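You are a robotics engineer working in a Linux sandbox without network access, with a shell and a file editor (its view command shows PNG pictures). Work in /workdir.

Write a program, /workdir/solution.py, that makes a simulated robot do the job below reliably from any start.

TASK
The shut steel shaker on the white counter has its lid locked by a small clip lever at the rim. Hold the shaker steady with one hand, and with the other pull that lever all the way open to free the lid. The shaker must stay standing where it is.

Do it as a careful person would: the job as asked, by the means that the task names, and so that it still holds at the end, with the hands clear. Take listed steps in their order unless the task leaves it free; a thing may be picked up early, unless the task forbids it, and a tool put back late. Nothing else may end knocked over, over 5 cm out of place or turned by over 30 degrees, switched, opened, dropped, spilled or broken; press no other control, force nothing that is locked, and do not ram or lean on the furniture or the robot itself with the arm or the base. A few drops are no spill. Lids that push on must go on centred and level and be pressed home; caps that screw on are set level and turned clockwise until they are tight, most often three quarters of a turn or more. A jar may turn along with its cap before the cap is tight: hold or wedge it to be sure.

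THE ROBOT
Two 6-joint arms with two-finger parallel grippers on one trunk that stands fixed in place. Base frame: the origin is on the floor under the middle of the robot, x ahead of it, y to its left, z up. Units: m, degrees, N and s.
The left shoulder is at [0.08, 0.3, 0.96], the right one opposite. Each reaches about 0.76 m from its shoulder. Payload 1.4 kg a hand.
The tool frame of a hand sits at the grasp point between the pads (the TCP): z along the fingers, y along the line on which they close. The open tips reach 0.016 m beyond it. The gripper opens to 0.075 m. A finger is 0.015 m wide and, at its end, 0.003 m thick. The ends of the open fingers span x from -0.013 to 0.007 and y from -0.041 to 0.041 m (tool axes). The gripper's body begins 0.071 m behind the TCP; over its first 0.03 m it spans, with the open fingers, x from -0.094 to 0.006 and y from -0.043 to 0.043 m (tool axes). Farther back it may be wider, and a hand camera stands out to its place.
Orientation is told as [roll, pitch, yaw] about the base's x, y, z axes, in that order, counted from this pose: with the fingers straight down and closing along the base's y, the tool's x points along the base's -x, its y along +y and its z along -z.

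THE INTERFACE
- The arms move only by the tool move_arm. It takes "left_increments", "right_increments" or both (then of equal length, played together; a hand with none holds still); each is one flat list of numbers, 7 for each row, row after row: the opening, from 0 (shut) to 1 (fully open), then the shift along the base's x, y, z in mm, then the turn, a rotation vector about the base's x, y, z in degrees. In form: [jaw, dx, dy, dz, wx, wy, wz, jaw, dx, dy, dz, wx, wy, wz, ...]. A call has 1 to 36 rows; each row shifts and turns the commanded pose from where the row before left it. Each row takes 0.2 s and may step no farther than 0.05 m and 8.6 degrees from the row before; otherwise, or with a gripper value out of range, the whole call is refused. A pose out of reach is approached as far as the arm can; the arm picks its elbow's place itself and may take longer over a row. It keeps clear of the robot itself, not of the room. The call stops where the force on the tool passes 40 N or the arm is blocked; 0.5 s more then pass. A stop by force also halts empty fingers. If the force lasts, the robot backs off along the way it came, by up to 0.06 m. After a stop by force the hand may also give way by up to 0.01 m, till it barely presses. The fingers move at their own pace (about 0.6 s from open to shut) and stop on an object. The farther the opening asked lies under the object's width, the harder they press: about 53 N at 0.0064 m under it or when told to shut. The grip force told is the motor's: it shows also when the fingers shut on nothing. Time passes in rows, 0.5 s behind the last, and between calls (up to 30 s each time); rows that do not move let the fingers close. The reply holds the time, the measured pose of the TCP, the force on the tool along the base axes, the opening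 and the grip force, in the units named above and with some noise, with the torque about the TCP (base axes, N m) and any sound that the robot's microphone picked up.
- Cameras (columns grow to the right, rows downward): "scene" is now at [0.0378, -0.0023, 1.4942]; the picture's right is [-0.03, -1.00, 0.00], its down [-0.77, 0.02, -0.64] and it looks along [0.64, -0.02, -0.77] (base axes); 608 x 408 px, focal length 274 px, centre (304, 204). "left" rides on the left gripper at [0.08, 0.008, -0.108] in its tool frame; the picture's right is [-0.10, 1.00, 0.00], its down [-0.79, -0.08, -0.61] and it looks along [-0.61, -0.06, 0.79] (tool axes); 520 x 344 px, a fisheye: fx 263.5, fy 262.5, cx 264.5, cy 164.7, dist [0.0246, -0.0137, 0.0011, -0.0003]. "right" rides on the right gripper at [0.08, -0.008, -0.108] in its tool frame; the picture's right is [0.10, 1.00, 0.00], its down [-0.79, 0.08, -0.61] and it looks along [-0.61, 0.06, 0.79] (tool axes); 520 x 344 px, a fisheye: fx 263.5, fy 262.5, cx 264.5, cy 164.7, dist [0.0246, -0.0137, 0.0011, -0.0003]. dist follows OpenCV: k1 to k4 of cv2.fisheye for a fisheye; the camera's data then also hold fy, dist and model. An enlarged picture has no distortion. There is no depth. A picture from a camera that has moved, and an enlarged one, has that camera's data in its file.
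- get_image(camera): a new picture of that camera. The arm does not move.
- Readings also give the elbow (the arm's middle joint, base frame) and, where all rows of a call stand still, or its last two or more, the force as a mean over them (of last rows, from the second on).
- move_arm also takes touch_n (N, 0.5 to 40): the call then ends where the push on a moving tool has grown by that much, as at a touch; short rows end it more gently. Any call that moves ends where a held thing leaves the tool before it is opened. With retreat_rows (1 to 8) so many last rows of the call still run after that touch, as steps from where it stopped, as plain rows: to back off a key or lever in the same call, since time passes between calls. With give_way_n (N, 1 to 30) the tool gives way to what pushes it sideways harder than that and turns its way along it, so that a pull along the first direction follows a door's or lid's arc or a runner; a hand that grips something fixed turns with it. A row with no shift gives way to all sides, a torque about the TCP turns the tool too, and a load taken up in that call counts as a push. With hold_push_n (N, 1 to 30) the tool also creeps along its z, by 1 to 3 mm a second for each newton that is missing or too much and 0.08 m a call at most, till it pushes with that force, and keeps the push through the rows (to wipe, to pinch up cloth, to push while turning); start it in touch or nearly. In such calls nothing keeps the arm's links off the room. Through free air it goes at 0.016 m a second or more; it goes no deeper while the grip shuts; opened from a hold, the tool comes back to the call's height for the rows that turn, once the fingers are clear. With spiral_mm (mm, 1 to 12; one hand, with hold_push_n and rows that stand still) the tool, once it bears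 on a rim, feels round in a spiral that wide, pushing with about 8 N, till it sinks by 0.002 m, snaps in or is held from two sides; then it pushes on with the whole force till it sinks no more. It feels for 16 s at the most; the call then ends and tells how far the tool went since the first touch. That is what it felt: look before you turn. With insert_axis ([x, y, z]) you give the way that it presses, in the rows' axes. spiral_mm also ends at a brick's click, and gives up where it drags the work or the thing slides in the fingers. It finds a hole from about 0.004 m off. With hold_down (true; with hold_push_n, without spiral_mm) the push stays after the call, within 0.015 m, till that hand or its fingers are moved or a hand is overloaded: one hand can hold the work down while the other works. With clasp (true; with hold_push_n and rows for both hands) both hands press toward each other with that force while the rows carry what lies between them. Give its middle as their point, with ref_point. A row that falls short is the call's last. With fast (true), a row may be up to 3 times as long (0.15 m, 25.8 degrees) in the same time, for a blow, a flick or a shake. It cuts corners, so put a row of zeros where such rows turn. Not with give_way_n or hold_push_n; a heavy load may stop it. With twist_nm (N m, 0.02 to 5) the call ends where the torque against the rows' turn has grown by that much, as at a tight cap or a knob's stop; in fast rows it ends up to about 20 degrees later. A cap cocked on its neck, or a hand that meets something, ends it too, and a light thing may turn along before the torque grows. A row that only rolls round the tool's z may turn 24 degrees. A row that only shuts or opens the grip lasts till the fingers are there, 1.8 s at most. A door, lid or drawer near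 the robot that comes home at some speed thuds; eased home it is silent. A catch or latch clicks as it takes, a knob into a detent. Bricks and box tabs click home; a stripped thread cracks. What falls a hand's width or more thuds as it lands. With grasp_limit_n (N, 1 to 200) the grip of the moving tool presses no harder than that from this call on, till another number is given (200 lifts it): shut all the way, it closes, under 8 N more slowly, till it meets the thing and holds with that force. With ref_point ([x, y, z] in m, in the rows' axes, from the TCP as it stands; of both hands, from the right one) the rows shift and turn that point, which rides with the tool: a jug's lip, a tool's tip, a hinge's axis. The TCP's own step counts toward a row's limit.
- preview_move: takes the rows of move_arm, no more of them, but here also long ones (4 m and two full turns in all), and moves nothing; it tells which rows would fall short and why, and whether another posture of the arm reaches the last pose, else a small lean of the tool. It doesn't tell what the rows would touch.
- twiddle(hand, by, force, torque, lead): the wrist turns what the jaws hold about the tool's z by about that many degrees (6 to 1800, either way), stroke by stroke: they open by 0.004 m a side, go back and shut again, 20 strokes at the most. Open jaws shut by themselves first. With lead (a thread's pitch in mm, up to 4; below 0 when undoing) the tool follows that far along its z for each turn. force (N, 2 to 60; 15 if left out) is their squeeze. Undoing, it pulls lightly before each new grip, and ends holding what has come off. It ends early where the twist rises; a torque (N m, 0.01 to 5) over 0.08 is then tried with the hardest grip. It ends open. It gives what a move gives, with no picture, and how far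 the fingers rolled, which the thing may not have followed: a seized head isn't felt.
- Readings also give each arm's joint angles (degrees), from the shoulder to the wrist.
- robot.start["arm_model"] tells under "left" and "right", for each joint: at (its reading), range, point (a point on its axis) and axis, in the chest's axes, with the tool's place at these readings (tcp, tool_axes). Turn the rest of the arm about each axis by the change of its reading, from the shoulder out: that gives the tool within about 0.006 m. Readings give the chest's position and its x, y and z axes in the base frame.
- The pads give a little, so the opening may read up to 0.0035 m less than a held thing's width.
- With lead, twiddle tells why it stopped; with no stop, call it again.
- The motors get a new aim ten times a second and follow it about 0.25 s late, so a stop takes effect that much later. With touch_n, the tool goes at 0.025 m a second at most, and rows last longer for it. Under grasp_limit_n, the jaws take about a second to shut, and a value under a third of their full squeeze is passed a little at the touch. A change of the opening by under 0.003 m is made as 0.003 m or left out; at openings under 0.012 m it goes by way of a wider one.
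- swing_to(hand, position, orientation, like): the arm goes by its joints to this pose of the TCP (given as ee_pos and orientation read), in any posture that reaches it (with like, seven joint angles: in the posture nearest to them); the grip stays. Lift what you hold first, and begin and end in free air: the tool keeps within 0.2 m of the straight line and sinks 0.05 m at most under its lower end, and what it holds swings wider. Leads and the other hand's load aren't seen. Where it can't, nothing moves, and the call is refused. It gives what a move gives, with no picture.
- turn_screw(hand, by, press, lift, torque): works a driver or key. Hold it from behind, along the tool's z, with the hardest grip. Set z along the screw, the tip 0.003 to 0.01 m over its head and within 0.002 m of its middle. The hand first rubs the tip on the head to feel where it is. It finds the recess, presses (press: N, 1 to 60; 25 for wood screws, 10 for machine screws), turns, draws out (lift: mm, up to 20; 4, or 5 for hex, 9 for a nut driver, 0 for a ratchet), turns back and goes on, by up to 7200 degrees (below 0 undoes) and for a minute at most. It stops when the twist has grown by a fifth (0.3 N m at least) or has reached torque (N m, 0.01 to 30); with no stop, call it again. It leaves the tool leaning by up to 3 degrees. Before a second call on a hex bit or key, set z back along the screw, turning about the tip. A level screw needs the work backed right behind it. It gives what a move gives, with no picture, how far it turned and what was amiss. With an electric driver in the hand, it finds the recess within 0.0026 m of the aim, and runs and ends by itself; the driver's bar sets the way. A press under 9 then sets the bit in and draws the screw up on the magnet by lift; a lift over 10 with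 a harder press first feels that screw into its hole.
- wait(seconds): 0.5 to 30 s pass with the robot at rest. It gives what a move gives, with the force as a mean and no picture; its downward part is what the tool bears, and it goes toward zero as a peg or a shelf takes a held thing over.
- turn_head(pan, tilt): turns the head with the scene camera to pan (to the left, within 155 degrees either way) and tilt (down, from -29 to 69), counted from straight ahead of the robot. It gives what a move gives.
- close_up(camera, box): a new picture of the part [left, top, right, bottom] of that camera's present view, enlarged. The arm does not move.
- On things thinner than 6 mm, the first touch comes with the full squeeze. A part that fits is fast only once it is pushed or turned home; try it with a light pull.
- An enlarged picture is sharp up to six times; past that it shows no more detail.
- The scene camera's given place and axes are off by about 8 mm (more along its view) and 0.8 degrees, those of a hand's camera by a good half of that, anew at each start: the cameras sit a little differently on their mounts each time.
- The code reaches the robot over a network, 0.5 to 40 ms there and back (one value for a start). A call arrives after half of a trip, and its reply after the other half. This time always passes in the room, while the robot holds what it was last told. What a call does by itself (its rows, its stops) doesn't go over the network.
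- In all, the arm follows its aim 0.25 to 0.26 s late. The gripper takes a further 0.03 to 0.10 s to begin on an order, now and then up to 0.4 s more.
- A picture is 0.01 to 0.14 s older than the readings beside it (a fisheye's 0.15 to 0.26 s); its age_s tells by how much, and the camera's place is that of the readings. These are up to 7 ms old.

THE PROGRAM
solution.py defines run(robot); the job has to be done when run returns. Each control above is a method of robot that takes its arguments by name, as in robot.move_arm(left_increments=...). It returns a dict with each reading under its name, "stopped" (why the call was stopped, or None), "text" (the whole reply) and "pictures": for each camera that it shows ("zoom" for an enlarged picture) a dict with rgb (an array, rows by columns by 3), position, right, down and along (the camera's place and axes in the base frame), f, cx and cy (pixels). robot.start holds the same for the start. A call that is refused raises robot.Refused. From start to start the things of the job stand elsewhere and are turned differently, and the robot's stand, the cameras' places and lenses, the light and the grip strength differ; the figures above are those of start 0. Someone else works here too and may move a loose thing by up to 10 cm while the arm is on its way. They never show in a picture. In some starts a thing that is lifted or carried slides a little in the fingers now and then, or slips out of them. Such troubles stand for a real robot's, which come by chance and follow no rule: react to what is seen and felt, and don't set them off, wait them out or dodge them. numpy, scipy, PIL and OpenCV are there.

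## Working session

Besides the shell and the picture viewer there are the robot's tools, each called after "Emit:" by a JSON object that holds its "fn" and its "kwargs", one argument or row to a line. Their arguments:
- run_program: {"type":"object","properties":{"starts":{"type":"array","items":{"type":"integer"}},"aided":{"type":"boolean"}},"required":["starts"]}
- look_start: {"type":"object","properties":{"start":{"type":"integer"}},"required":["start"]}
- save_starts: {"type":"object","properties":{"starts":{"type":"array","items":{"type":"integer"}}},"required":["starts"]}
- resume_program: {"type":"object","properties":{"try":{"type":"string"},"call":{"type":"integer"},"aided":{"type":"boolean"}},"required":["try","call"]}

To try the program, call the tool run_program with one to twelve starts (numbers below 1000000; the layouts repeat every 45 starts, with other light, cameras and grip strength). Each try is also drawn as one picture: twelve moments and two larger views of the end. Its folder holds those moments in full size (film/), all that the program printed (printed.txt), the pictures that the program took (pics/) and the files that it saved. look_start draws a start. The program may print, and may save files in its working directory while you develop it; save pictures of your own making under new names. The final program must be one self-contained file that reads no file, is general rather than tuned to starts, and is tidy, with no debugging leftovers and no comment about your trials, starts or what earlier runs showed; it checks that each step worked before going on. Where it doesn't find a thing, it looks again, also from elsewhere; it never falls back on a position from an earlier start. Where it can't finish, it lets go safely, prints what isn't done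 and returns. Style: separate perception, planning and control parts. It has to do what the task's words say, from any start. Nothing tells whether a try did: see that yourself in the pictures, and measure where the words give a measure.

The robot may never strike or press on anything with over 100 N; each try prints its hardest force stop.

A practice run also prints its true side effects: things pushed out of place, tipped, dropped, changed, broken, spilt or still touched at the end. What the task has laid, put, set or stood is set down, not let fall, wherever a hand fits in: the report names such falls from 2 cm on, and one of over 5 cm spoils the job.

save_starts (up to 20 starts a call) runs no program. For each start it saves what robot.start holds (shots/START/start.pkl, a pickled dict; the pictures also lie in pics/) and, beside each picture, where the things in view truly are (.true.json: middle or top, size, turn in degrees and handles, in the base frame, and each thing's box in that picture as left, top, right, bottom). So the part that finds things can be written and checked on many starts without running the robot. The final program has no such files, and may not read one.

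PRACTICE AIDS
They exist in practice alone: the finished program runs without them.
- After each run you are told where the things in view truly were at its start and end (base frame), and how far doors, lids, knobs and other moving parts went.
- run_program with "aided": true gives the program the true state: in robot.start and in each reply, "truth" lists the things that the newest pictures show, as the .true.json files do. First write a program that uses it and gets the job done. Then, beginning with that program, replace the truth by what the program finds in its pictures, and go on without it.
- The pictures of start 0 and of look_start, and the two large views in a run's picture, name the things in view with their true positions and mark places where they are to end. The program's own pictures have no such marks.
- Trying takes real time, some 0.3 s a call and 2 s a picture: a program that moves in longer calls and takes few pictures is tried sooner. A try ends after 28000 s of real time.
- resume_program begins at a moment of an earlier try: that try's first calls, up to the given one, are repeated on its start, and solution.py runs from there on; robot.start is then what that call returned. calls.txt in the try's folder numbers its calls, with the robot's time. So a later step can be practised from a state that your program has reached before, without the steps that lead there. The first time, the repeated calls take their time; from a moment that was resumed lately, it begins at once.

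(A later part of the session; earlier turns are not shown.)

```bash
cd /workdir/runs; tail -n +27 022_start17/log.txt | cut -c1-190; for s in 18 10 26 35 44; do echo == $s; grep -E -B1 "lever read" 022_start$s/log.txt | grep -oE "lev=.*|read.*" | paste - - | tr '\n' ';'; echo; grep -E "jaws . \(0.0," 022_start$s/log.txt | cut -c1-36 | tr '\n' ';'; echo; grep survey 022_start$s/log.txt; grep narrow 022_start$s/log.txt | awk '{print $3,$NF}' | tr '\n' ';'; echo; done
```

```text
 43 look l? 0.22 mv [ 1.  -1.3  2.3] [ 0.4 -0.4  0.1] | tip [ 66.4   0.1 159.5] dip -0 yaw -0.2 roll 0.4 o 0.0156 | T:d=[3 2 0] yaw-1 tilt0 lev=9.9
 44 narrow 0.066 F [-7.9 -3.3  3.2] grasp 1.6
 46 look l? 0.25 mv [ 3.9  0.3 -1.9] [-0.6 -0.2 -0.7] | tip [ 71.1  -0.  158.2] dip -11 yaw 0.4 roll -0.3 o 0.0156 | T:d=[4 2 0] yaw-1 tilt0 lev=20.1
 47 jaws l (0.035,) -> 0.0346 F [-0.7  0.8  1. ] T:d=[4 2 0] yaw-1 tilt0 lev=20.1
 49 look r? 0.26 mv [ 0.1 -2.5  0.5] [-0.2  0.1 -0.3] | wallgap 2.2 lidgap -1.3 r_u 25 dip 25 F [-4.3 -1.9  6.1] | T:d=[4 2 0] yaw-1 tilt0 lev=20.1
    lever read 20.0
 50 look l  0.25 mv [ 1.7 -1.9  3.2] [-0.3  0.4  0.3] | tip [102.9   1.9 138.5] dip -9 yaw 0.3 roll -1.1 o 0.0346 | T:d=[4 2 0] yaw-1 tilt0 lev=20.1
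 52 look l  0.28 mv [-10.5  -0.9  -3.7] [ 0.2  0.2 -0.5] | tip [105.3   1.3 169.7] dip 20 yaw 0.1 roll 0.3 o 0.0346 | T:d=[4 2 0] yaw-1 tilt0 lev=20.1
 55 look l  0.26 mv [ 3.2 -2.5 -0.3] [ 0.1 -0.2  0.1] | tip [ 77.6   0.8 154.7] dip 15 yaw -0.1 roll -0.1 o 0.0346 | T:d=[4 2 0] yaw-1 tilt0 lev=20.1
 58 look l  0.24 mv [-2.4  3.4 -1.5] [ 0.2 -0.3 -0.2] | tip [ 64.5  -2.4 152.8] dip 15 yaw 0.2 roll 0.1 o 0.0346 | T:d=[4 2 0] yaw-1 tilt0 lev=20.1
 60 look l  0.27 mv [ 0.6 -0.2  1.4] [-0.1  0.4  0.1] | tip [ 61.9  -0.9 149.1] dip 16 yaw 0.1 roll -0.1 o 0.0346 | T:d=[4 2 0] yaw-1 tilt0 lev=20.1
 61 jaws l (0.0, 35) -> 0.0157 F [-1.7  0.8  0.4] T:d=[4 2 0] yaw-1 tilt0 lev=20.1
 62 narrow 0.0625 F [2.3 1.1 5.3] grasp 3.0
 64 look l? 0.22 mv [1.3 0.1 2.2] [ 0.3 -0.5 -0.5] | tip [ 67.9   0.1 146.6] dip 3 yaw -0.1 roll 0.3 o 0.0158 | T:d=[6 2 0] yaw-2 tilt0 lev=32.1
 65 narrow 0.06 F [-9.3 -3.4  2.9] grasp 3.5
 67 look l? 0.24 mv [ 3.3  1.7 -1.7] [-0.3 -0.  -0.7] | tip [ 71.4   0.2 145. ] dip -9 yaw 0.1 roll -0.1 o 0.0158 | T:d=[7 2 0] yaw-2 tilt0 lev=44.2
 68 jaws l (0.035,) -> 0.0348 F [-2.4  0.3  1.2] T:d=[7 2 0] yaw-2 tilt0 lev=44.2
 70 look r? 0.28 mv [-2.4 -2.1  0.3] [ 0.1 -0.  -1.6] | wallgap 2.7 lidgap -2.1 r_u 28 dip 25 F [-4.8 -1.3  4.4] | T:d=[7 2 0] yaw-2 tilt0 lev=44.2
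    lever read 43.5
 71 look l  0.24 mv [ 2.7 -2.7  3.3] [-0.3  1.  -0.1] | tip [102.4   4.1 128.2] dip -7 yaw 0.4 roll -0.9 o 0.0348 | T:d=[7 2 0] yaw-2 tilt0 lev=44.2
 74 look l  0.29 mv [-10.1  -1.5  -3.7] [ 0.1 -0.3 -0.3] | tip [115.6   1.  152.2] dip 19 yaw 0.7 roll 0.3 o 0.0348 | T:d=[7 2 0] yaw-2 tilt0 lev=44.2
 76 look l  0.28 mv [-0.   0.8 -0.5] [ 0.1 -0.1 -0.1] | tip [ 89.5  -1.6 142.3] dip 20 yaw 0.1 roll 0.0 o 0.0348 | T:d=[7 2 0] yaw-2 tilt0 lev=44.3
    settle short 10 [10.   1.2  5.1]
 87 look l  0.27 mv [-1.6 -3.2 -6.5] [ 0.6 -0.5  0.2] | tip [ 74.    1.7 133. ] dip 20 yaw -0.1 roll 0.2 o 0.0348 | T:d=[7 2 0] yaw-2 tilt0 lev=44.3
 96 look l  0.25 mv [-5.4 -5.7 12. ] [-0.5  0.5  0.1] | tip [ 79.3   5.7 125. ] dip 21 yaw -0.3 roll -0.6 o 0.0348 | T:d=[7 2 0] yaw-2 tilt0 lev=44.3
 97 jaws l (0.0, 35) -> 0.0157 F [2.4 0.  0.8] T:d=[6 2 0] yaw-1 tilt0 lev=43.9
 98 narrow 0.0562 F [-6.4 -1.2  4.4] grasp 2.2
100 look l? 0.27 mv [-2.4  2.2  1.7] [ 0.  -0.4 -3.4] | tip [ 80.   -0.7 131.8] dip 15 yaw -0.9 roll -0.4 o 0.0156 | T:d=[9 1 0] yaw-6 tilt0 lev=47.4
101 jaws l (0.035,) -> 0.0346 F [-1.1  0.3 -0.5] T:d=[9 1 0] yaw-7 tilt0 lev=47.3
103 look r? 0.28 mv [-2.2 -2.  -0.1] [ 0.  -0.  -4.4] | wallgap 4.4 lidgap -1.2 r_u 31 dip 25 F [-3.8 -1.2  4. ] | T:d=[9 1 0] yaw-7 tilt0 lev=47.3
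    lever read 47.0
104 look l  0.27 mv [ 5.5 -1.2 -4.9] [-0.3  0.1 -0.7] | tip [108.7   4.5 133.5] dip 19 yaw -3.2 roll -4.0 o 0.0346 | T:d=[9 1 0] yaw-7 tilt0 lev=47.3
105 jaws l (0.035,) -> 0.0346 F [-3.5 -0.3 -4.2] T:d=[9 1 0] yaw-7 tilt0 lev=47.3
107 jaws r (0.075,) -> 0.075 F [-2.5 -1.3  4. ] T:d=[10  1  0] yaw-7 tilt0 lev=47.3
   !! ['stopped in row 16 (left hand): the arm was blocked; the commanded pose is now the measured one']
      STOP l rows 15+1 off [-169.6   -5.7  -44.7] |175| turn 19.0 dq [ -1.2 -42.7  67.5  -6.2   2.3   1.1] q [-6.  41.6  2.  87.8 89.1  1.4] F [-1.4 -0.7 -4.2]
      STOP r rows 15+1 off [-3.2 -1.9  0.5] |4| turn 0.4 dq [-0.4 -0.3  0.1  0.4 -0.  -0.6] q [-6.8 -0.8 69.4 81.2 91.5  3. ] F [ 0.5 -0.1 -0.7]
Beginning again: stopped in row 16 (left hand): the arm was blocked; the commanded pose is now the measured one
   !! ['left hand out of reach, approached as far as the arm can: row 1 (row 1: joint 3, 4 at its end (1 is at the shoulder); short by 0.03 m and 4.0 degrees)']
       l rows 7+1 off [-169.6   -5.7  -44.7] |175| turn 19.0 dq [ -1.2 -42.7  67.5  -6.2   2.3   1.1] q [-6.  41.6  2.  87.8 89.1  1.4] F [-2.5 -0.5 -4. ]
113 survey [741.3  -0.9 900. ] 125 (47.5,)  T:d=[10  1  0] yaw-7 tilt0 lev=47.3
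Done: the lever is open and the shaker stands.
END clock 173.9 max tilt 0  T:d=[10  1  0] yaw-7 tilt0 lev=47.3
== 18
lev=18.7	read 19.0;lev=49.6	read 49.5;lev=49.5	read 49.5;
 29 jaws r (0.0, 200) -> 0.0156 F [ ; 56 jaws r (0.0, 35) -> 0.0156 F [ 6; 78 jaws r (0.0, 35) -> 0.0156 F [1.;
  6 survey [ 541.3 -151.7  900. ] 251 (0.0,)  T:d=[0 0 0] yaw+0 tilt0 lev=0.0
 96 survey [ 547. -153.  900.] 253 (50.0,)  T:d=[ 5 -1  0] yaw+3 tilt0 lev=49.5
0.0727 4.6;0.0689 1.9;0.0665 3.3;0.0629 3.4;0.059 2.5;0.0566 3.1;0.053 3.5;
== 10
lev=20.2	read 20.0;lev=50.0	read 50.0;
 27 jaws l (0.0, 200) -> 0.0155 F [-; 51 jaws l (0.0, 35) -> 0.0158 F [ 0;
  6 survey [399.9 140.9 900. ] 120 (0.5,)  T:d=[0 0 0] yaw+0 tilt0 lev=0.0
 82 survey [406.4 144.2 900. ] 123 (50.0,)  T:d=[7 4 0] yaw+3 tilt0 lev=50.0
0.0725 3.2;0.069 3.9;0.0666 3.8;0.0627 2.7;0.059 2.9;0.0565 2.3;
== 26
lev=0.0	read 0.0;lev=20.0	read 20.5;lev=43.6	read 44.0;lev=50.0	read 50.0;
 28 jaws r (0.0, 200) -> 0.019 F [ 3; 40 jaws r (0.0, 200) -> 0.0155 F [-; 69 jaws r (0.0, 35) -> 0.0158 F [-0; 87 jaws r (0.0, 35) -> 0.0158 F [-2;
  6 survey [639.6  79.7 900. ] 257 (0.5,)  T:d=[0 0 0] yaw+0 tilt0 lev=0.0
103 survey [646.1  78.7 900. ] 258 (50.0,)  T:d=[ 7 -1  0] yaw+1 tilt0 lev=50.0
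0.0727 4.1;0.0693 4.3;0.0658 2.7;0.063 3.1;0.0595 2.7;0.056 3.6;
== 35
lev=0.0	read 0.0;lev=19.4	read 20.5;lev=49.6	read 49.5;
 28 jaws r (0.0, 200) -> 0.0191 F [-; 38 jaws r (0.0, 200) -> 0.0156 F [-; 58 jaws r (0.0, 35) -> 0.0156 F [ 2;
  6 survey [ 525.6 -310.5  900. ] 184 (0.0,)  T:d=[0 0 0] yaw+0 tilt0 lev=0.0
 79 survey [ 533.3 -313.9  900. ] 181 (48.5,)  T:d=[ 7 -3  0] yaw-3 tilt0 lev=49.6
0.0725 2.6;0.0688 1.9;0.066 2.3;0.0626 1.8;0.06 3.5;0.0566 3.3;
== 44
lev=19.9	read 19.0;lev=50.0	read 50.0;
 33 jaws l (0.0, 200) -> 0.0157 F [ ; 56 jaws l (0.0, 35) -> 0.0157 F [-1;
  6 survey [492.9  41.5 900. ] 185 (1.5,)  T:d=[0 0 0] yaw+0 tilt0 lev=0.0
 77 survey [493.3  45.9 900. ] 185 (50.0,)  T:d=[0 4 0] yaw+0 tilt0 lev=50.0
0.0724 2.6;0.069 4.2;0.0655 3.2;0.0629 3.1;0.0592 3.1;0.0566 2.5;
```

```bash
cd /workdir/dev; ls; wc -l a_geom.py b_percept.py c_percept2.py d_plan.py e_control.py f_job.py harness.py; cat build.sh dev.sh; cat a_geom.py
```

```text
F0.pkl
F1.pkl
F2.pkl
F3.pkl
__pycache__
a_geom.py
b_percept.py
build.sh
c_percept2.py
ctl.py
d_plan.py
dev.sh
e_control.py
f_job.py
fit0.py
fit_tips.py
fitm.py
fr.py
harness.py
kin.py
kp.py
kp2.py
layouts.pkl
mont.py
old_f_job_017.txt
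optb.py
optm.py
ov.py
reach.py
reach2.py
sol.py
t_dbg.py
t_hand.py
t_look.py
t_plan.py
t_tips.py
t_wide.py
tips.py
vis.py
x_hold.py
x_hold2.py
xp.py
  144 a_geom.py
  325 b_percept.py
   32 c_percept2.py
  237 d_plan.py
  153 e_control.py
  229 f_job.py
   84 harness.py
 1204 total
cd /workdir/dev; cat a_geom.py b_percept.py c_*.py d_*.py e_*.py f_*.py > sol.py
cd /workdir/dev; sh build.sh; cat sol.py harness.py $1 > ../solution.py
"""Open the clip lever of a steel shaker while the other hand holds the shaker steady."""
from dataclasses import dataclass
from functools import cached_property
from itertools import product

import cv2
import numpy as np
from scipy.spatial.transform import Rotation

# ---------------------------------------------------------------------------
# Geometry (metres and degrees)
# ---------------------------------------------------------------------------

EX, EY, EZ = np.eye(3)
FINGERS_DOWN = np.diag([-1.0, 1.0, -1.0])
SIDES = {"left": 1, "right": -1}


def norm(v):
    return float(np.linalg.norm(v))


def unit(v):
    return v / (np.linalg.norm(v, axis=-1, keepdims=True) + 1e-12)


def rot(vector):
    """Matrix of a rotation vector in degrees."""
    return cv2.Rodrigues(np.radians(vector, dtype=float))[0]


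def rot_vector(matrix):
    return Rotation.from_matrix(matrix).as_rotvec(degrees=True)


def orthonormal(columns):
    return Rotation.from_matrix(np.array(columns, float).T).as_matrix()


def bearing(v):
    return float(np.degrees(np.arctan2(v[1], v[0])))


def wrap(angle):
    return (angle + 180.0) % 360.0 - 180.0


@dataclass(frozen=True)
class Pose:
    R: np.ndarray
    p: np.ndarray

    def __matmul__(self, other):
        return Pose(self.R @ other.R, self.apply(other.p))

    def apply(self, points):
        return np.asarray(points) @ self.R.T + self.p

    def inverse(self):
        return Pose(self.R.T, -self.R.T @ self.p)

    def shifted(self, shift):
        return Pose(self.R, self.p + shift)

    def turned(self, vector, about):
        turn = rot(vector)
        return Pose(turn @ self.R, about + turn @ (self.p - about))

    def backed(self, distance):
        """The pose drawn back along its own z."""
        return self.shifted(-distance * self.R[:, 2])

    def step_to(self, other):
        return other.p - self.p, rot_vector(other.R @ self.R.T)


IDENTITY = Pose(np.eye(3), np.zeros(3))


def straight_line(start, end, pace):
    """Poses from `start` to `end`, no more than `pace` (a shift and a turn) apart."""
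    shift, turn = start.step_to(end)
    count = 1 + int(max(norm(shift) / pace[0], norm(turn) / pace[1]))
    return [start.turned(part * turn, start.p).shifted(part * shift)
            for part in np.linspace(0, 1, count + 1)[1:]]


def within(pose, target, tolerance):
    """Whether a pose lies at the target, by a tolerance along each of the target's axes."""
    return bool((np.abs(target.inverse().apply(pose.p)) <= tolerance).all())


def hand_pose(position, heading, dip, roll=0.0):
    """Fingers pointing towards `heading`, `dip` below the horizontal."""
    axes = rot(heading * EZ) @ rot((dip - 90.0) * EY) @ FINGERS_DOWN @ rot(roll * EZ)
    return Pose(axes, np.asarray(position, float))


# ---------------------------------------------------------------------------
# The shaker's shape. Its frame: origin under its middle, z up, x to the lever.
# ---------------------------------------------------------------------------

COUNTER_HEIGHT = 0.90
WALL_RADIUS = 0.0507
RIM_RADIUS, RIM_BOTTOM, RIM_TOP = 0.0523, 0.1548, 0.1619
FOOT_RADIUS, FOOT_HEIGHT = 0.052, 0.0017
LID_TOP = 0.172
LID_PROFILE = ((0.029, 0.040, RIM_RADIUS), (LID_TOP, 0.166, RIM_TOP))  # radii, heights
OVERALL_RADIUS = 0.073
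UPPER_MIDDLE = 0.14 * EZ
LEVER_PIVOT = np.array([0.0548, 0.0, 0.1245])
LEVER_WIDTH = 0.015
LEVER_TRAVEL = 50.0
LID_TAB_BEARING = -38.0
HINGE_BEARING = LID_TAB_BEARING + 180.0

BODY, LEVER, FITTING = range(3)
SOLID_DISCS = (  # radius, bottom, top: what hides edges behind it
    (WALL_RADIUS - 0.0004, 0.0, RIM_BOTTOM),
    (RIM_RADIUS - 0.0004, RIM_BOTTOM + 0.0002, RIM_TOP - 0.0002),
    (0.040, RIM_BOTTOM, 0.165),
    (0.029, RIM_BOTTOM, 0.170),
)
BOXES = (  # part, bearing, lowest corner, highest corner
    (LEVER, 0.0, (0.0544, -0.0074, 0.1262), (0.0572, 0.0074, 0.1641)),
    (LEVER, 0.0, (0.0503, -0.0074, 0.1641), (0.0730, 0.0074, 0.1679)),
    (FITTING, 0.0, (0.0495, 0.0093, 0.1194), (0.0586, 0.0113, 0.1289)),
    (FITTING, 0.0, (0.0495, -0.0113, 0.1194), (0.0586, -0.0093, 0.1289)),
    (FITTING, LID_TAB_BEARING, (0.0505, -0.0115, 0.1573), (0.0705, 0.0115, 0.1608)),
    (FITTING, HINGE_BEARING, (0.0506, -0.0135, 0.0690), (0.0647, 0.0135, 0.1524)),
    (FITTING, HINGE_BEARING, (0.0547, 0.0110, 0.1524), (0.0647, 0.0135, 0.1636)),
    (FITTING, HINGE_BEARING, (0.0547, -0.0135, 0.1524), (0.0647, -0.0110, 0.1636)),
)


def lever_motion(angle):
    """Carries points of the shut lever to where they lie at this opening."""
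    return IDENTITY.turned(angle * EY, LEVER_PIVOT)


def standing(position, heading):
    return Pose(rot(heading * EZ), np.asarray(position, float))
```

```bash
cd /workdir/dev; cat d_plan.py
```

```text
# ---------------------------------------------------------------------------
# Planning
# ---------------------------------------------------------------------------

JOINT_STIFFNESS = np.array([80.0, 80.0, 80.0, 10.0, 10.0, 10.0])  # N m per radian
JOINT_MARGIN = 4.0
REACH_MARGIN = 0.008
JAW_TRAVEL = 0.075
FINGERTIP = 0.015  # beyond the TCP
FINGER_ROUNDING = 0.0015
FINGER_BALLS = (  # x, y beyond the pad, z and radius, in the tool frame
    (0.0, 0.002, 0.008, 0.008), (-0.006, 0.005, -0.02, 0.017), (-0.008, 0.010, -0.05, 0.021),
    (-0.045, 0.005, -0.055, 0.02), (-0.08, 0.002, -0.062, 0.016))
HAND_BALLS = (  # rail, motor, wrist, camera
    *((x, y, -0.08, 0.027) for x in (-0.018, -0.07) for y in (-0.024, 0.024)),
    (-0.044, 0.0, -0.12, 0.035), (-0.044, 0.0, -0.17, 0.05), (-0.044, 0.0, -0.24, 0.055),
    (0.035, 0.0, -0.115, 0.012), (0.08, 0.0, -0.115, 0.018))
HAND_CLEARANCE = 0.008
COUNTER_CLEARANCE = 0.02
ROUTE_CLEARANCE = 0.07

LOOKOUT_DISTANCES = (0.11, 0.09, 0.07, 0.05)
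NEAR, CLEAR = 0.018, 0.035  # distances from which a hand closes in, and may turn

HOLD_PLACES = (55, 62, 70, 78, 85, 92, 100)
HOLD_SLANTS = (0, -10, -20, 10, 20)
HOLD_DIPS = (8, 12, 16, 20, 25)
HOLD_ROLL = 90.0

PINCH_OPENING = 0.035
PINCH_POINT = np.array([0.066, 0.0, 0.162])
PINCH_DEPTH = 0.016
CATCH_RADIUS = 0.058  # fingertips farther in would close on the lid's catch
FIRST_DIPS = (10, 14, 6, 18, 2, 22, 26)
LATER_DIPS = (20, 25, 30, 35, 15, 10, 5)
DETENT_PASSED = 7.0
FIRST_SWING = 20.0
OVERSWING = 6.0


class Kinematics:
    """One arm's joints, from the model that the robot gives. Angles in degrees."""

    def __init__(self, start, side):
        model = start["arm_model"][side]
        chest = Pose(orthonormal(start["chest axes"]), np.array(start["chest position"]))
        self.driven = np.linalg.norm(model["axis"], axis=1) > 0.5
        self.rest = np.array(model["at"])[self.driven]
        self.low, self.high = np.array(model["range"])[self.driven].T
        self.points = chest.apply(model["point"])[self.driven]
        self.axes = unit(np.array(model["axis"])[self.driven]) @ chest.R.T
        self.tool = chest @ Pose(orthonormal(model["tool_axes"]), np.array(model["tcp"]))

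    def forward(self, angles):
        """The tool's pose and its Jacobian (per radian)."""
        motion, points, axes = IDENTITY, [], []
        for point, axis, change in zip(self.points, self.axes, angles - self.rest):
            points.append(motion.apply(point))
            axes.append(motion.R @ axis)
            motion = motion @ IDENTITY.turned(change * axis, point)
        tool = motion @ self.tool
        return tool, np.c_[np.cross(axes, tool.p - points), axes].T

    def nearest(self, target, angles, margin=0.0):
        """The joint angles, `margin` inside their ranges, that come nearest to a pose."""
        low, high = self.low + margin, self.high - margin
        weights = np.repeat([1.0, 0.1], 3)
        angles = np.clip(angles, low, high)
        for _ in range(40):
            tool, jacobian = self.forward(angles)
            shift, turn = tool.step_to(target)
            error, jacobian = weights * np.r_[shift, np.radians(turn)], weights[:, None] * jacobian
            jacobian *= np.where(error @ jacobian > 0, angles < high, angles > low)
            damping = (1e-6 + 0.5 * error @ error) * np.eye(6)
            step = np.degrees(np.linalg.solve(jacobian.T @ jacobian + damping, error @ jacobian))
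            angles = np.clip(angles + step, low, high)
            if np.abs(step).max() < 0.005:
                break
        return angles

    def reaches(self, target):
        """Whether a pose can be taken with every joint well inside its range."""
        shift, turn = self.forward(self.nearest(target, self.rest, JOINT_MARGIN))[0].step_to(target)
        return norm(shift) < 0.0005 and norm(turn) < 0.2

    def loaded(self, angles, force):
        """What the soft joints must be told so that, at `angles`, the tool exerts this force."""
        return angles + np.degrees(self.forward(angles)[1][:3].T @ force / JOINT_STIFFNESS)


def hand_spheres(hands, opening):
    """Centres and radii of balls that cover a hand in each of these poses."""
    balls = np.array([(x, side * (opening / 2 + y), z, radius) for side in (-1, 1)
                      for x, y, z, radius in FINGER_BALLS] + list(HAND_BALLS))
    return np.vstack([np.c_[hand.apply(balls[:, :3]), balls[:, 3]] for hand in hands])


def gap_between(one, other):
    distances = np.linalg.norm(one[:, None, :3] - other[None, :, :3], axis=-1)
    return float((distances - one[:, None, 3] - other[None, :, 3]).min())


def gap_to_shaker(balls):
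    """The least distance from balls, given in the shaker's frame, to it and its fittings."""
    outside = np.c_[np.hypot(balls[:, 0], balls[:, 1]) - OVERALL_RADIUS, balls[:, 2] - LID_TOP]
    return float((np.linalg.norm(np.maximum(outside, 0), axis=1) - balls[:, 3]).min())


def pinch_pose(lever, dip):
    """A hand whose fingertips cover the sides of the lever's tab and plate, but not the lid."""
    hand = hand_pose(lever_motion(lever).apply(PINCH_POINT), 180.0, dip)
    depth = min(PINCH_DEPTH, (hand.p[0] - CATCH_RADIUS) / np.cos(np.radians(dip)))
    return hand.backed(FINGERTIP - depth)


def hold_pose(place, slant, dip, roll):
    """An open hand with one fingertip on the wall at bearing `place`, the other on the lid."""
    lower = rot(place * EZ) @ (WALL_RADIUS * EX)
    hand = hand_pose(lower, place + 180.0 + slant, dip, roll)
    span = JAW_TRAVEL * hand.R[:, 1] * np.sign(hand.R[2, 1])
    upper = lower + span
    lift = np.interp(norm(upper[:2]), *LID_PROFILE) - upper[2]
    return hand.shifted(span / 2 + lift * EZ).backed(FINGERTIP + FINGER_ROUNDING)


def lifted_pose(side):
    """A hand higher than the counter, but still short of it."""
    return hand_pose((0.28, 0.34 * SIDES[side], 1.04), 0.0, 82.0)


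def ready_pose(side, swing=0.0):
    """A hand high over the counter's edge, out of the head's line of sight."""
    return hand_pose((0.36, 0.34 * SIDES[side], 1.14), (10 + swing) * SIDES[side], 60.0)


@dataclass(frozen=True)
class Stroke:
    """One grip on the lever, in the shaker's frame, and how far the wrist can swing it."""
    pinch: Pose
    swing: float
    to_stop: bool


@dataclass(frozen=True)
class Plan:
    """Which hand does what. Poses are in the shaker's frame."""
    holder: str
    puller: str
    hold: Pose
    lookouts: dict


class Planner:
    """Chooses hand poses. `frames` tells for each arm where it finds the shaker."""

    def __init__(self, kinematics, frames):
        self.kinematics, self.frames = kinematics, frames

    def reaches(self, side, hand):
        return self.kinematics[side].reaches(self.frames[side] @ hand)

    def feasible(self, side, hand):
        balls = hand_spheres([hand], PINCH_OPENING)
        return (balls[:, 2] - balls[:, 3]).min() > COUNTER_CLEARANCE and self.reaches(side, hand)

    def stroke(self, side, lever):
        """The best grip on the lever at this opening, or None."""
        wanted = FIRST_SWING if lever < DETENT_PASSED else LEVER_TRAVEL + OVERSWING - lever
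        strokes = []
        for dip in FIRST_DIPS if lever < DETENT_PASSED else LATER_DIPS:
            pinch, swing = pinch_pose(lever, dip), 0.0
            if not (self.feasible(side, pinch) and self.feasible(side, pinch.backed(CLEAR))):
                continue
            while swing < wanted and self.feasible(side, lever_motion(swing + 4) @ pinch):
                swing += 4
            strokes.append(Stroke(pinch, min(swing, wanted), lever + swing >= LEVER_TRAVEL + 4))
            if swing >= wanted:
                break
        best = max(strokes, key=lambda stroke: stroke.swing, default=None)
        return best if best and best.swing >= min(wanted, 8) else None

    def lookout(self, side, hand):
        """A pose well back from `hand`, from which its camera sees the shaker, or None."""
        for distance, rise in product(LOOKOUT_DISTANCES, (0, 10, 20)):
            pose = hand.turned(rise * unit(np.cross(EZ, hand.R[:, 2])), hand.p).backed(distance)
            if self.feasible(side, pose):
                return pose
        return None

    def route(self, side, start, goal):
        """Joint angles that lead from `start` to `goal`, round or over the shaker if need be."""
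        kinematics, to_shaker = self.kinematics[side], self.frames[side].inverse()

        def gap(stations):
            hands = [to_shaker @ kinematics.forward(angles)[0] for a, b in
                     zip([start, *stations], stations) for angles in np.linspace(a, b, 12)]
            return gap_to_shaker(hand_spheres(hands, JAW_TRAVEL))

        def raised(angles, height):
            return kinematics.nearest(kinematics.forward(angles)[0].shifted(height * EZ), angles)

        routes = [[goal]] + [[raised(start, height), raised(goal, height), goal]
                             for height in (0.05, 0.1, 0.15)]
        enough = min(ROUTE_CLEARANCE, gap([start]), gap_to_shaker(
            hand_spheres([to_shaker @ kinematics.forward(goal)[0]], JAW_TRAVEL))) - 0.01
        return max(routes, key=lambda route: min(gap(route), enough))

    def holds(self, side):
        """Holds that this arm reaches and that leave room for the other hand, with their costs."""
        turn = -SIDES[side]
        other_hand = hand_spheres([pinch_pose(lever, dip).backed(distance) for lever, dip, distance
                                   in product((0, 25, 50), (-10, 10, 30), (0, 0.04, 0.08, 0.12))],
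                                  PINCH_OPENING)
        choices = sorted((abs(dip - 25) + abs(slant) + 0.3 * abs(place - 85), place, slant, dip)
                         for place, slant, dip in product(HOLD_PLACES, HOLD_SLANTS, HOLD_DIPS))
        for cost, place, slant, dip in choices:
            hold = hold_pose(turn * place, turn * slant, dip, turn * HOLD_ROLL)
            balls = hand_spheres([hold.backed(d) for d in (0, 0.04, 0.08)], JAW_TRAVEL)
            if gap_between(balls, other_hand) < HAND_CLEARANCE:
                continue
            if self.reaches(side, hold) and self.reaches(side, hold.backed(-REACH_MARGIN)):
                yield cost, hold

    def plan(self, lever, pullers=tuple(SIDES)):
        """The best way to share the work, or None if the shaker is out of reach."""
        plans = []
        for puller in pullers:
            holder = next(side for side in SIDES if side != puller)
            stroke = self.stroke(puller, lever)
            front = stroke and self.lookout(puller, stroke.pinch)
            for cost, hold in self.holds(holder) if front else ():
                if flank := self.lookout(holder, hold):
                    plans.append((cost, Plan(holder, puller, hold, {holder: flank, puller: front})))
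                    break
        return min(plans, key=lambda item: item[0])[1] if plans else None
```

```bash
cd /workdir/dev; cat e_control.py
```

```text
# ---------------------------------------------------------------------------
# Control
# ---------------------------------------------------------------------------

MAX_ROWS = 36
TRAVEL, STEADY, CREEP = (0.03, 6.0), (0.01, 3.0), (0.005, 2.0)  # greatest shift and turn of a row
STATION_SPACING = (0.04, 8.0)
PRESS = 7.0  # N
GREATEST_LAG = (0.075, 12.0)  # shift and turn by which a hand may trail its command
FINGERTIP_BOX = [140, 80, 390, 220]


class Setback(Exception):
    """A step did not work: the hands have to let go and begin again."""


class Arm:
    """One arm's readings, what it was last told, and how it and its camera err."""

    def __init__(self, start, side):
        self.side, self.kinematics = side, Kinematics(start, side)
        self.read(start)
        self.command, self.jaw = self.pose, 1.0
        self.first_pose, self.first_view = self.pose, View(start["pictures"][side])
        self.camera_error = np.zeros(3)
        self.lags = np.zeros((2, 6))  # by how much each joint trails when it falls, and rises

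    def read(self, reply):
        turn = Rotation.from_euler("xyz", reply[f"{self.side}_orientation"], degrees=True)
        self.pose = Pose(turn.as_matrix() @ FINGERS_DOWN, np.array(reply[f"{self.side}_ee_pos"]))
        self.force = np.array(reply[f"{self.side}_contact_force"])
        self.opening = reply[f"{self.side}_opening"]
        self.angles = np.array(reply[f"{self.side}_joint angles"])[self.kinematics.driven]
        self.angles = self.angles_for(self.pose)

    def angles_for(self, pose):
        return self.kinematics.nearest(pose, self.angles)

    @property
    def told(self):
        return self.angles_for(self.command)

    def learn_lags(self, before):
        lag, change = self.told - self.angles, self.angles - before
        self.lags = np.where([change < -0.15, change > 0.15], lag, self.lags)

    def aim(self, goal):
        """What to tell the joints so that they come to rest at `goal` in spite of friction."""
        error, told = goal - self.angles, self.told
        way = np.sign(error) * (np.abs(error) > 0.04)
        play = way * (np.where(way > 0, self.lags[1], self.lags[0]) - (told - self.angles))
        return told + np.abs(way) * error + way * np.clip(play, 0.0, 1.5)

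    def poses_along(self, stations, pace):
        """Tool poses, one a row, that lead evenly through these joint angles."""
        fine, last = [], self.told
        for station in np.clip(stations, self.kinematics.low + 0.3, self.kinematics.high - 0.3):
            count = max(1, int(np.abs(station - last).max() / (pace[1] / 16)))
            fine += [self.kinematics.forward(angles)[0]
                     for angles in np.linspace(last, station, count + 1)[1:]]
            last = station
        poses = [self.command]
        for pose, following in zip(fine, fine[1:]):
            shift, turn = poses[-1].step_to(following)
            if norm(shift) > pace[0] or norm(turn) > pace[1]:
                poses.append(pose)
        return poses[1:] + fine[-1:]

    def rows(self, poses):
        """The increments that lead the command through these poses."""
        steps = (last.step_to(pose) for last, pose in zip([self.command, *poses], poses))
        return [float(v) for shift, turn in steps for v in (self.jaw, *(1000 * shift), *turn)]


class Body:
    """The robot's motions and cameras."""

    def __init__(self, robot):
        self.robot = robot
        self.arms = {side: Arm(robot.start, side) for side in SIDES}

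    def play(self, paths, rest=0, **options):
        """Leads arms along lists of poses, then lets them rest for some rows."""
        count = max(map(len, paths.values())) + rest
        for first in range(0, count, MAX_ROWS):
            rows = range(first, min(count, first + MAX_ROWS))
            parts = {arm: [path[min(k, len(path) - 1)] for k in rows] for arm, path in paths.items()}
            increments = {f"{arm.side}_increments": arm.rows(part) for arm, part in parts.items()}
            reply = self.robot.move_arm(**increments, **options)
            for arm in self.arms.values():
                arm.read(reply)
                arm.command = arm.pose if reply["stopped"] else parts.get(arm, [arm.command])[-1]
            if reply["stopped"]:
                raise Setback(reply["stopped"])

    def drive(self, routes, pace, rest=0):
        """Leads arms through lists of joint angles."""
        self.play({arm: arm.poses_along(route, pace) for arm, route in routes.items()}, rest)

    def glide(self, targets, pace):
        """Leads free hands in straight lines, with no regard to their lag."""
        self.play({arm: straight_line(arm.command, target, pace) for arm, target in targets.items()})

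    def settle(self, arm, target, tolerance, pace=CREEP):
        """Brings a free hand straight to within `tolerance` of a pose, along each of its axes."""
        for _ in range(10):
            if within(arm.pose, target, tolerance):
                break
            before, line = arm.angles, straight_line(arm.pose, target, STATION_SPACING)
            self.drive({arm: [arm.aim(arm.angles_for(pose)) for pose in line]}, pace, rest=1)
            arm.learn_lags(before)

    def press_down(self, arm, target):
        """Has the soft arm bear down at a pose, as hard as it can without counting as blocked."""
        goal = arm.aim(arm.angles_for(target))
        for force in np.arange(PRESS, 0, -0.25):
            told = arm.kinematics.loaded(goal, -force * EZ)
            shift, turn = target.step_to(arm.kinematics.forward(told)[0])
            if norm(shift) < GREATEST_LAG[0] and norm(turn) < GREATEST_LAG[1]:
                break
        self.drive({arm: [told]}, STEADY, rest=2)

    def narrow(self, arm, by):
        """Closes the jaws a little, while the upper fingertip keeps its place and its load."""
        arm.jaw -= by / JAW_TRAVEL
        self.play({arm: [arm.command.shifted(by / 2 * EZ)]})

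    def set_jaws(self, arm, opening, squeeze=200):
        arm.jaw = opening / JAW_TRAVEL
        self.play({arm: [arm.command]}, rest=3, grasp_limit_n=squeeze)

    def calibrate(self, arm):
        """Finds where the hand's camera truly sits; False if its fingertips do not show."""
        picture = self.robot.close_up(camera=arm.side, box=FINGERTIP_BOX)["pictures"]["zoom"]
        error = camera_error(View(picture), arm.pose)
        if error is not None:
            arm.camera_error = error
        return error is not None

    def scene_view(self):
        return View(self.robot.get_image(camera="scene")["pictures"]["scene"])

    def close_up(self, camera, box, eye_shift=0.0):
        if box is None:
            raise Setback(f"the shaker is outside the view of the {camera} camera")
        return View(self.robot.close_up(camera=camera, box=box)["pictures"]["zoom"], eye_shift)

    def hand_view(self, arm, centre, radius):
        centre = (arm.first_pose @ arm.pose.inverse()).apply(centre)
        return self.close_up(arm.side, arm.first_view.box_round(centre, radius),
                             arm.pose.R @ arm.camera_error)
```

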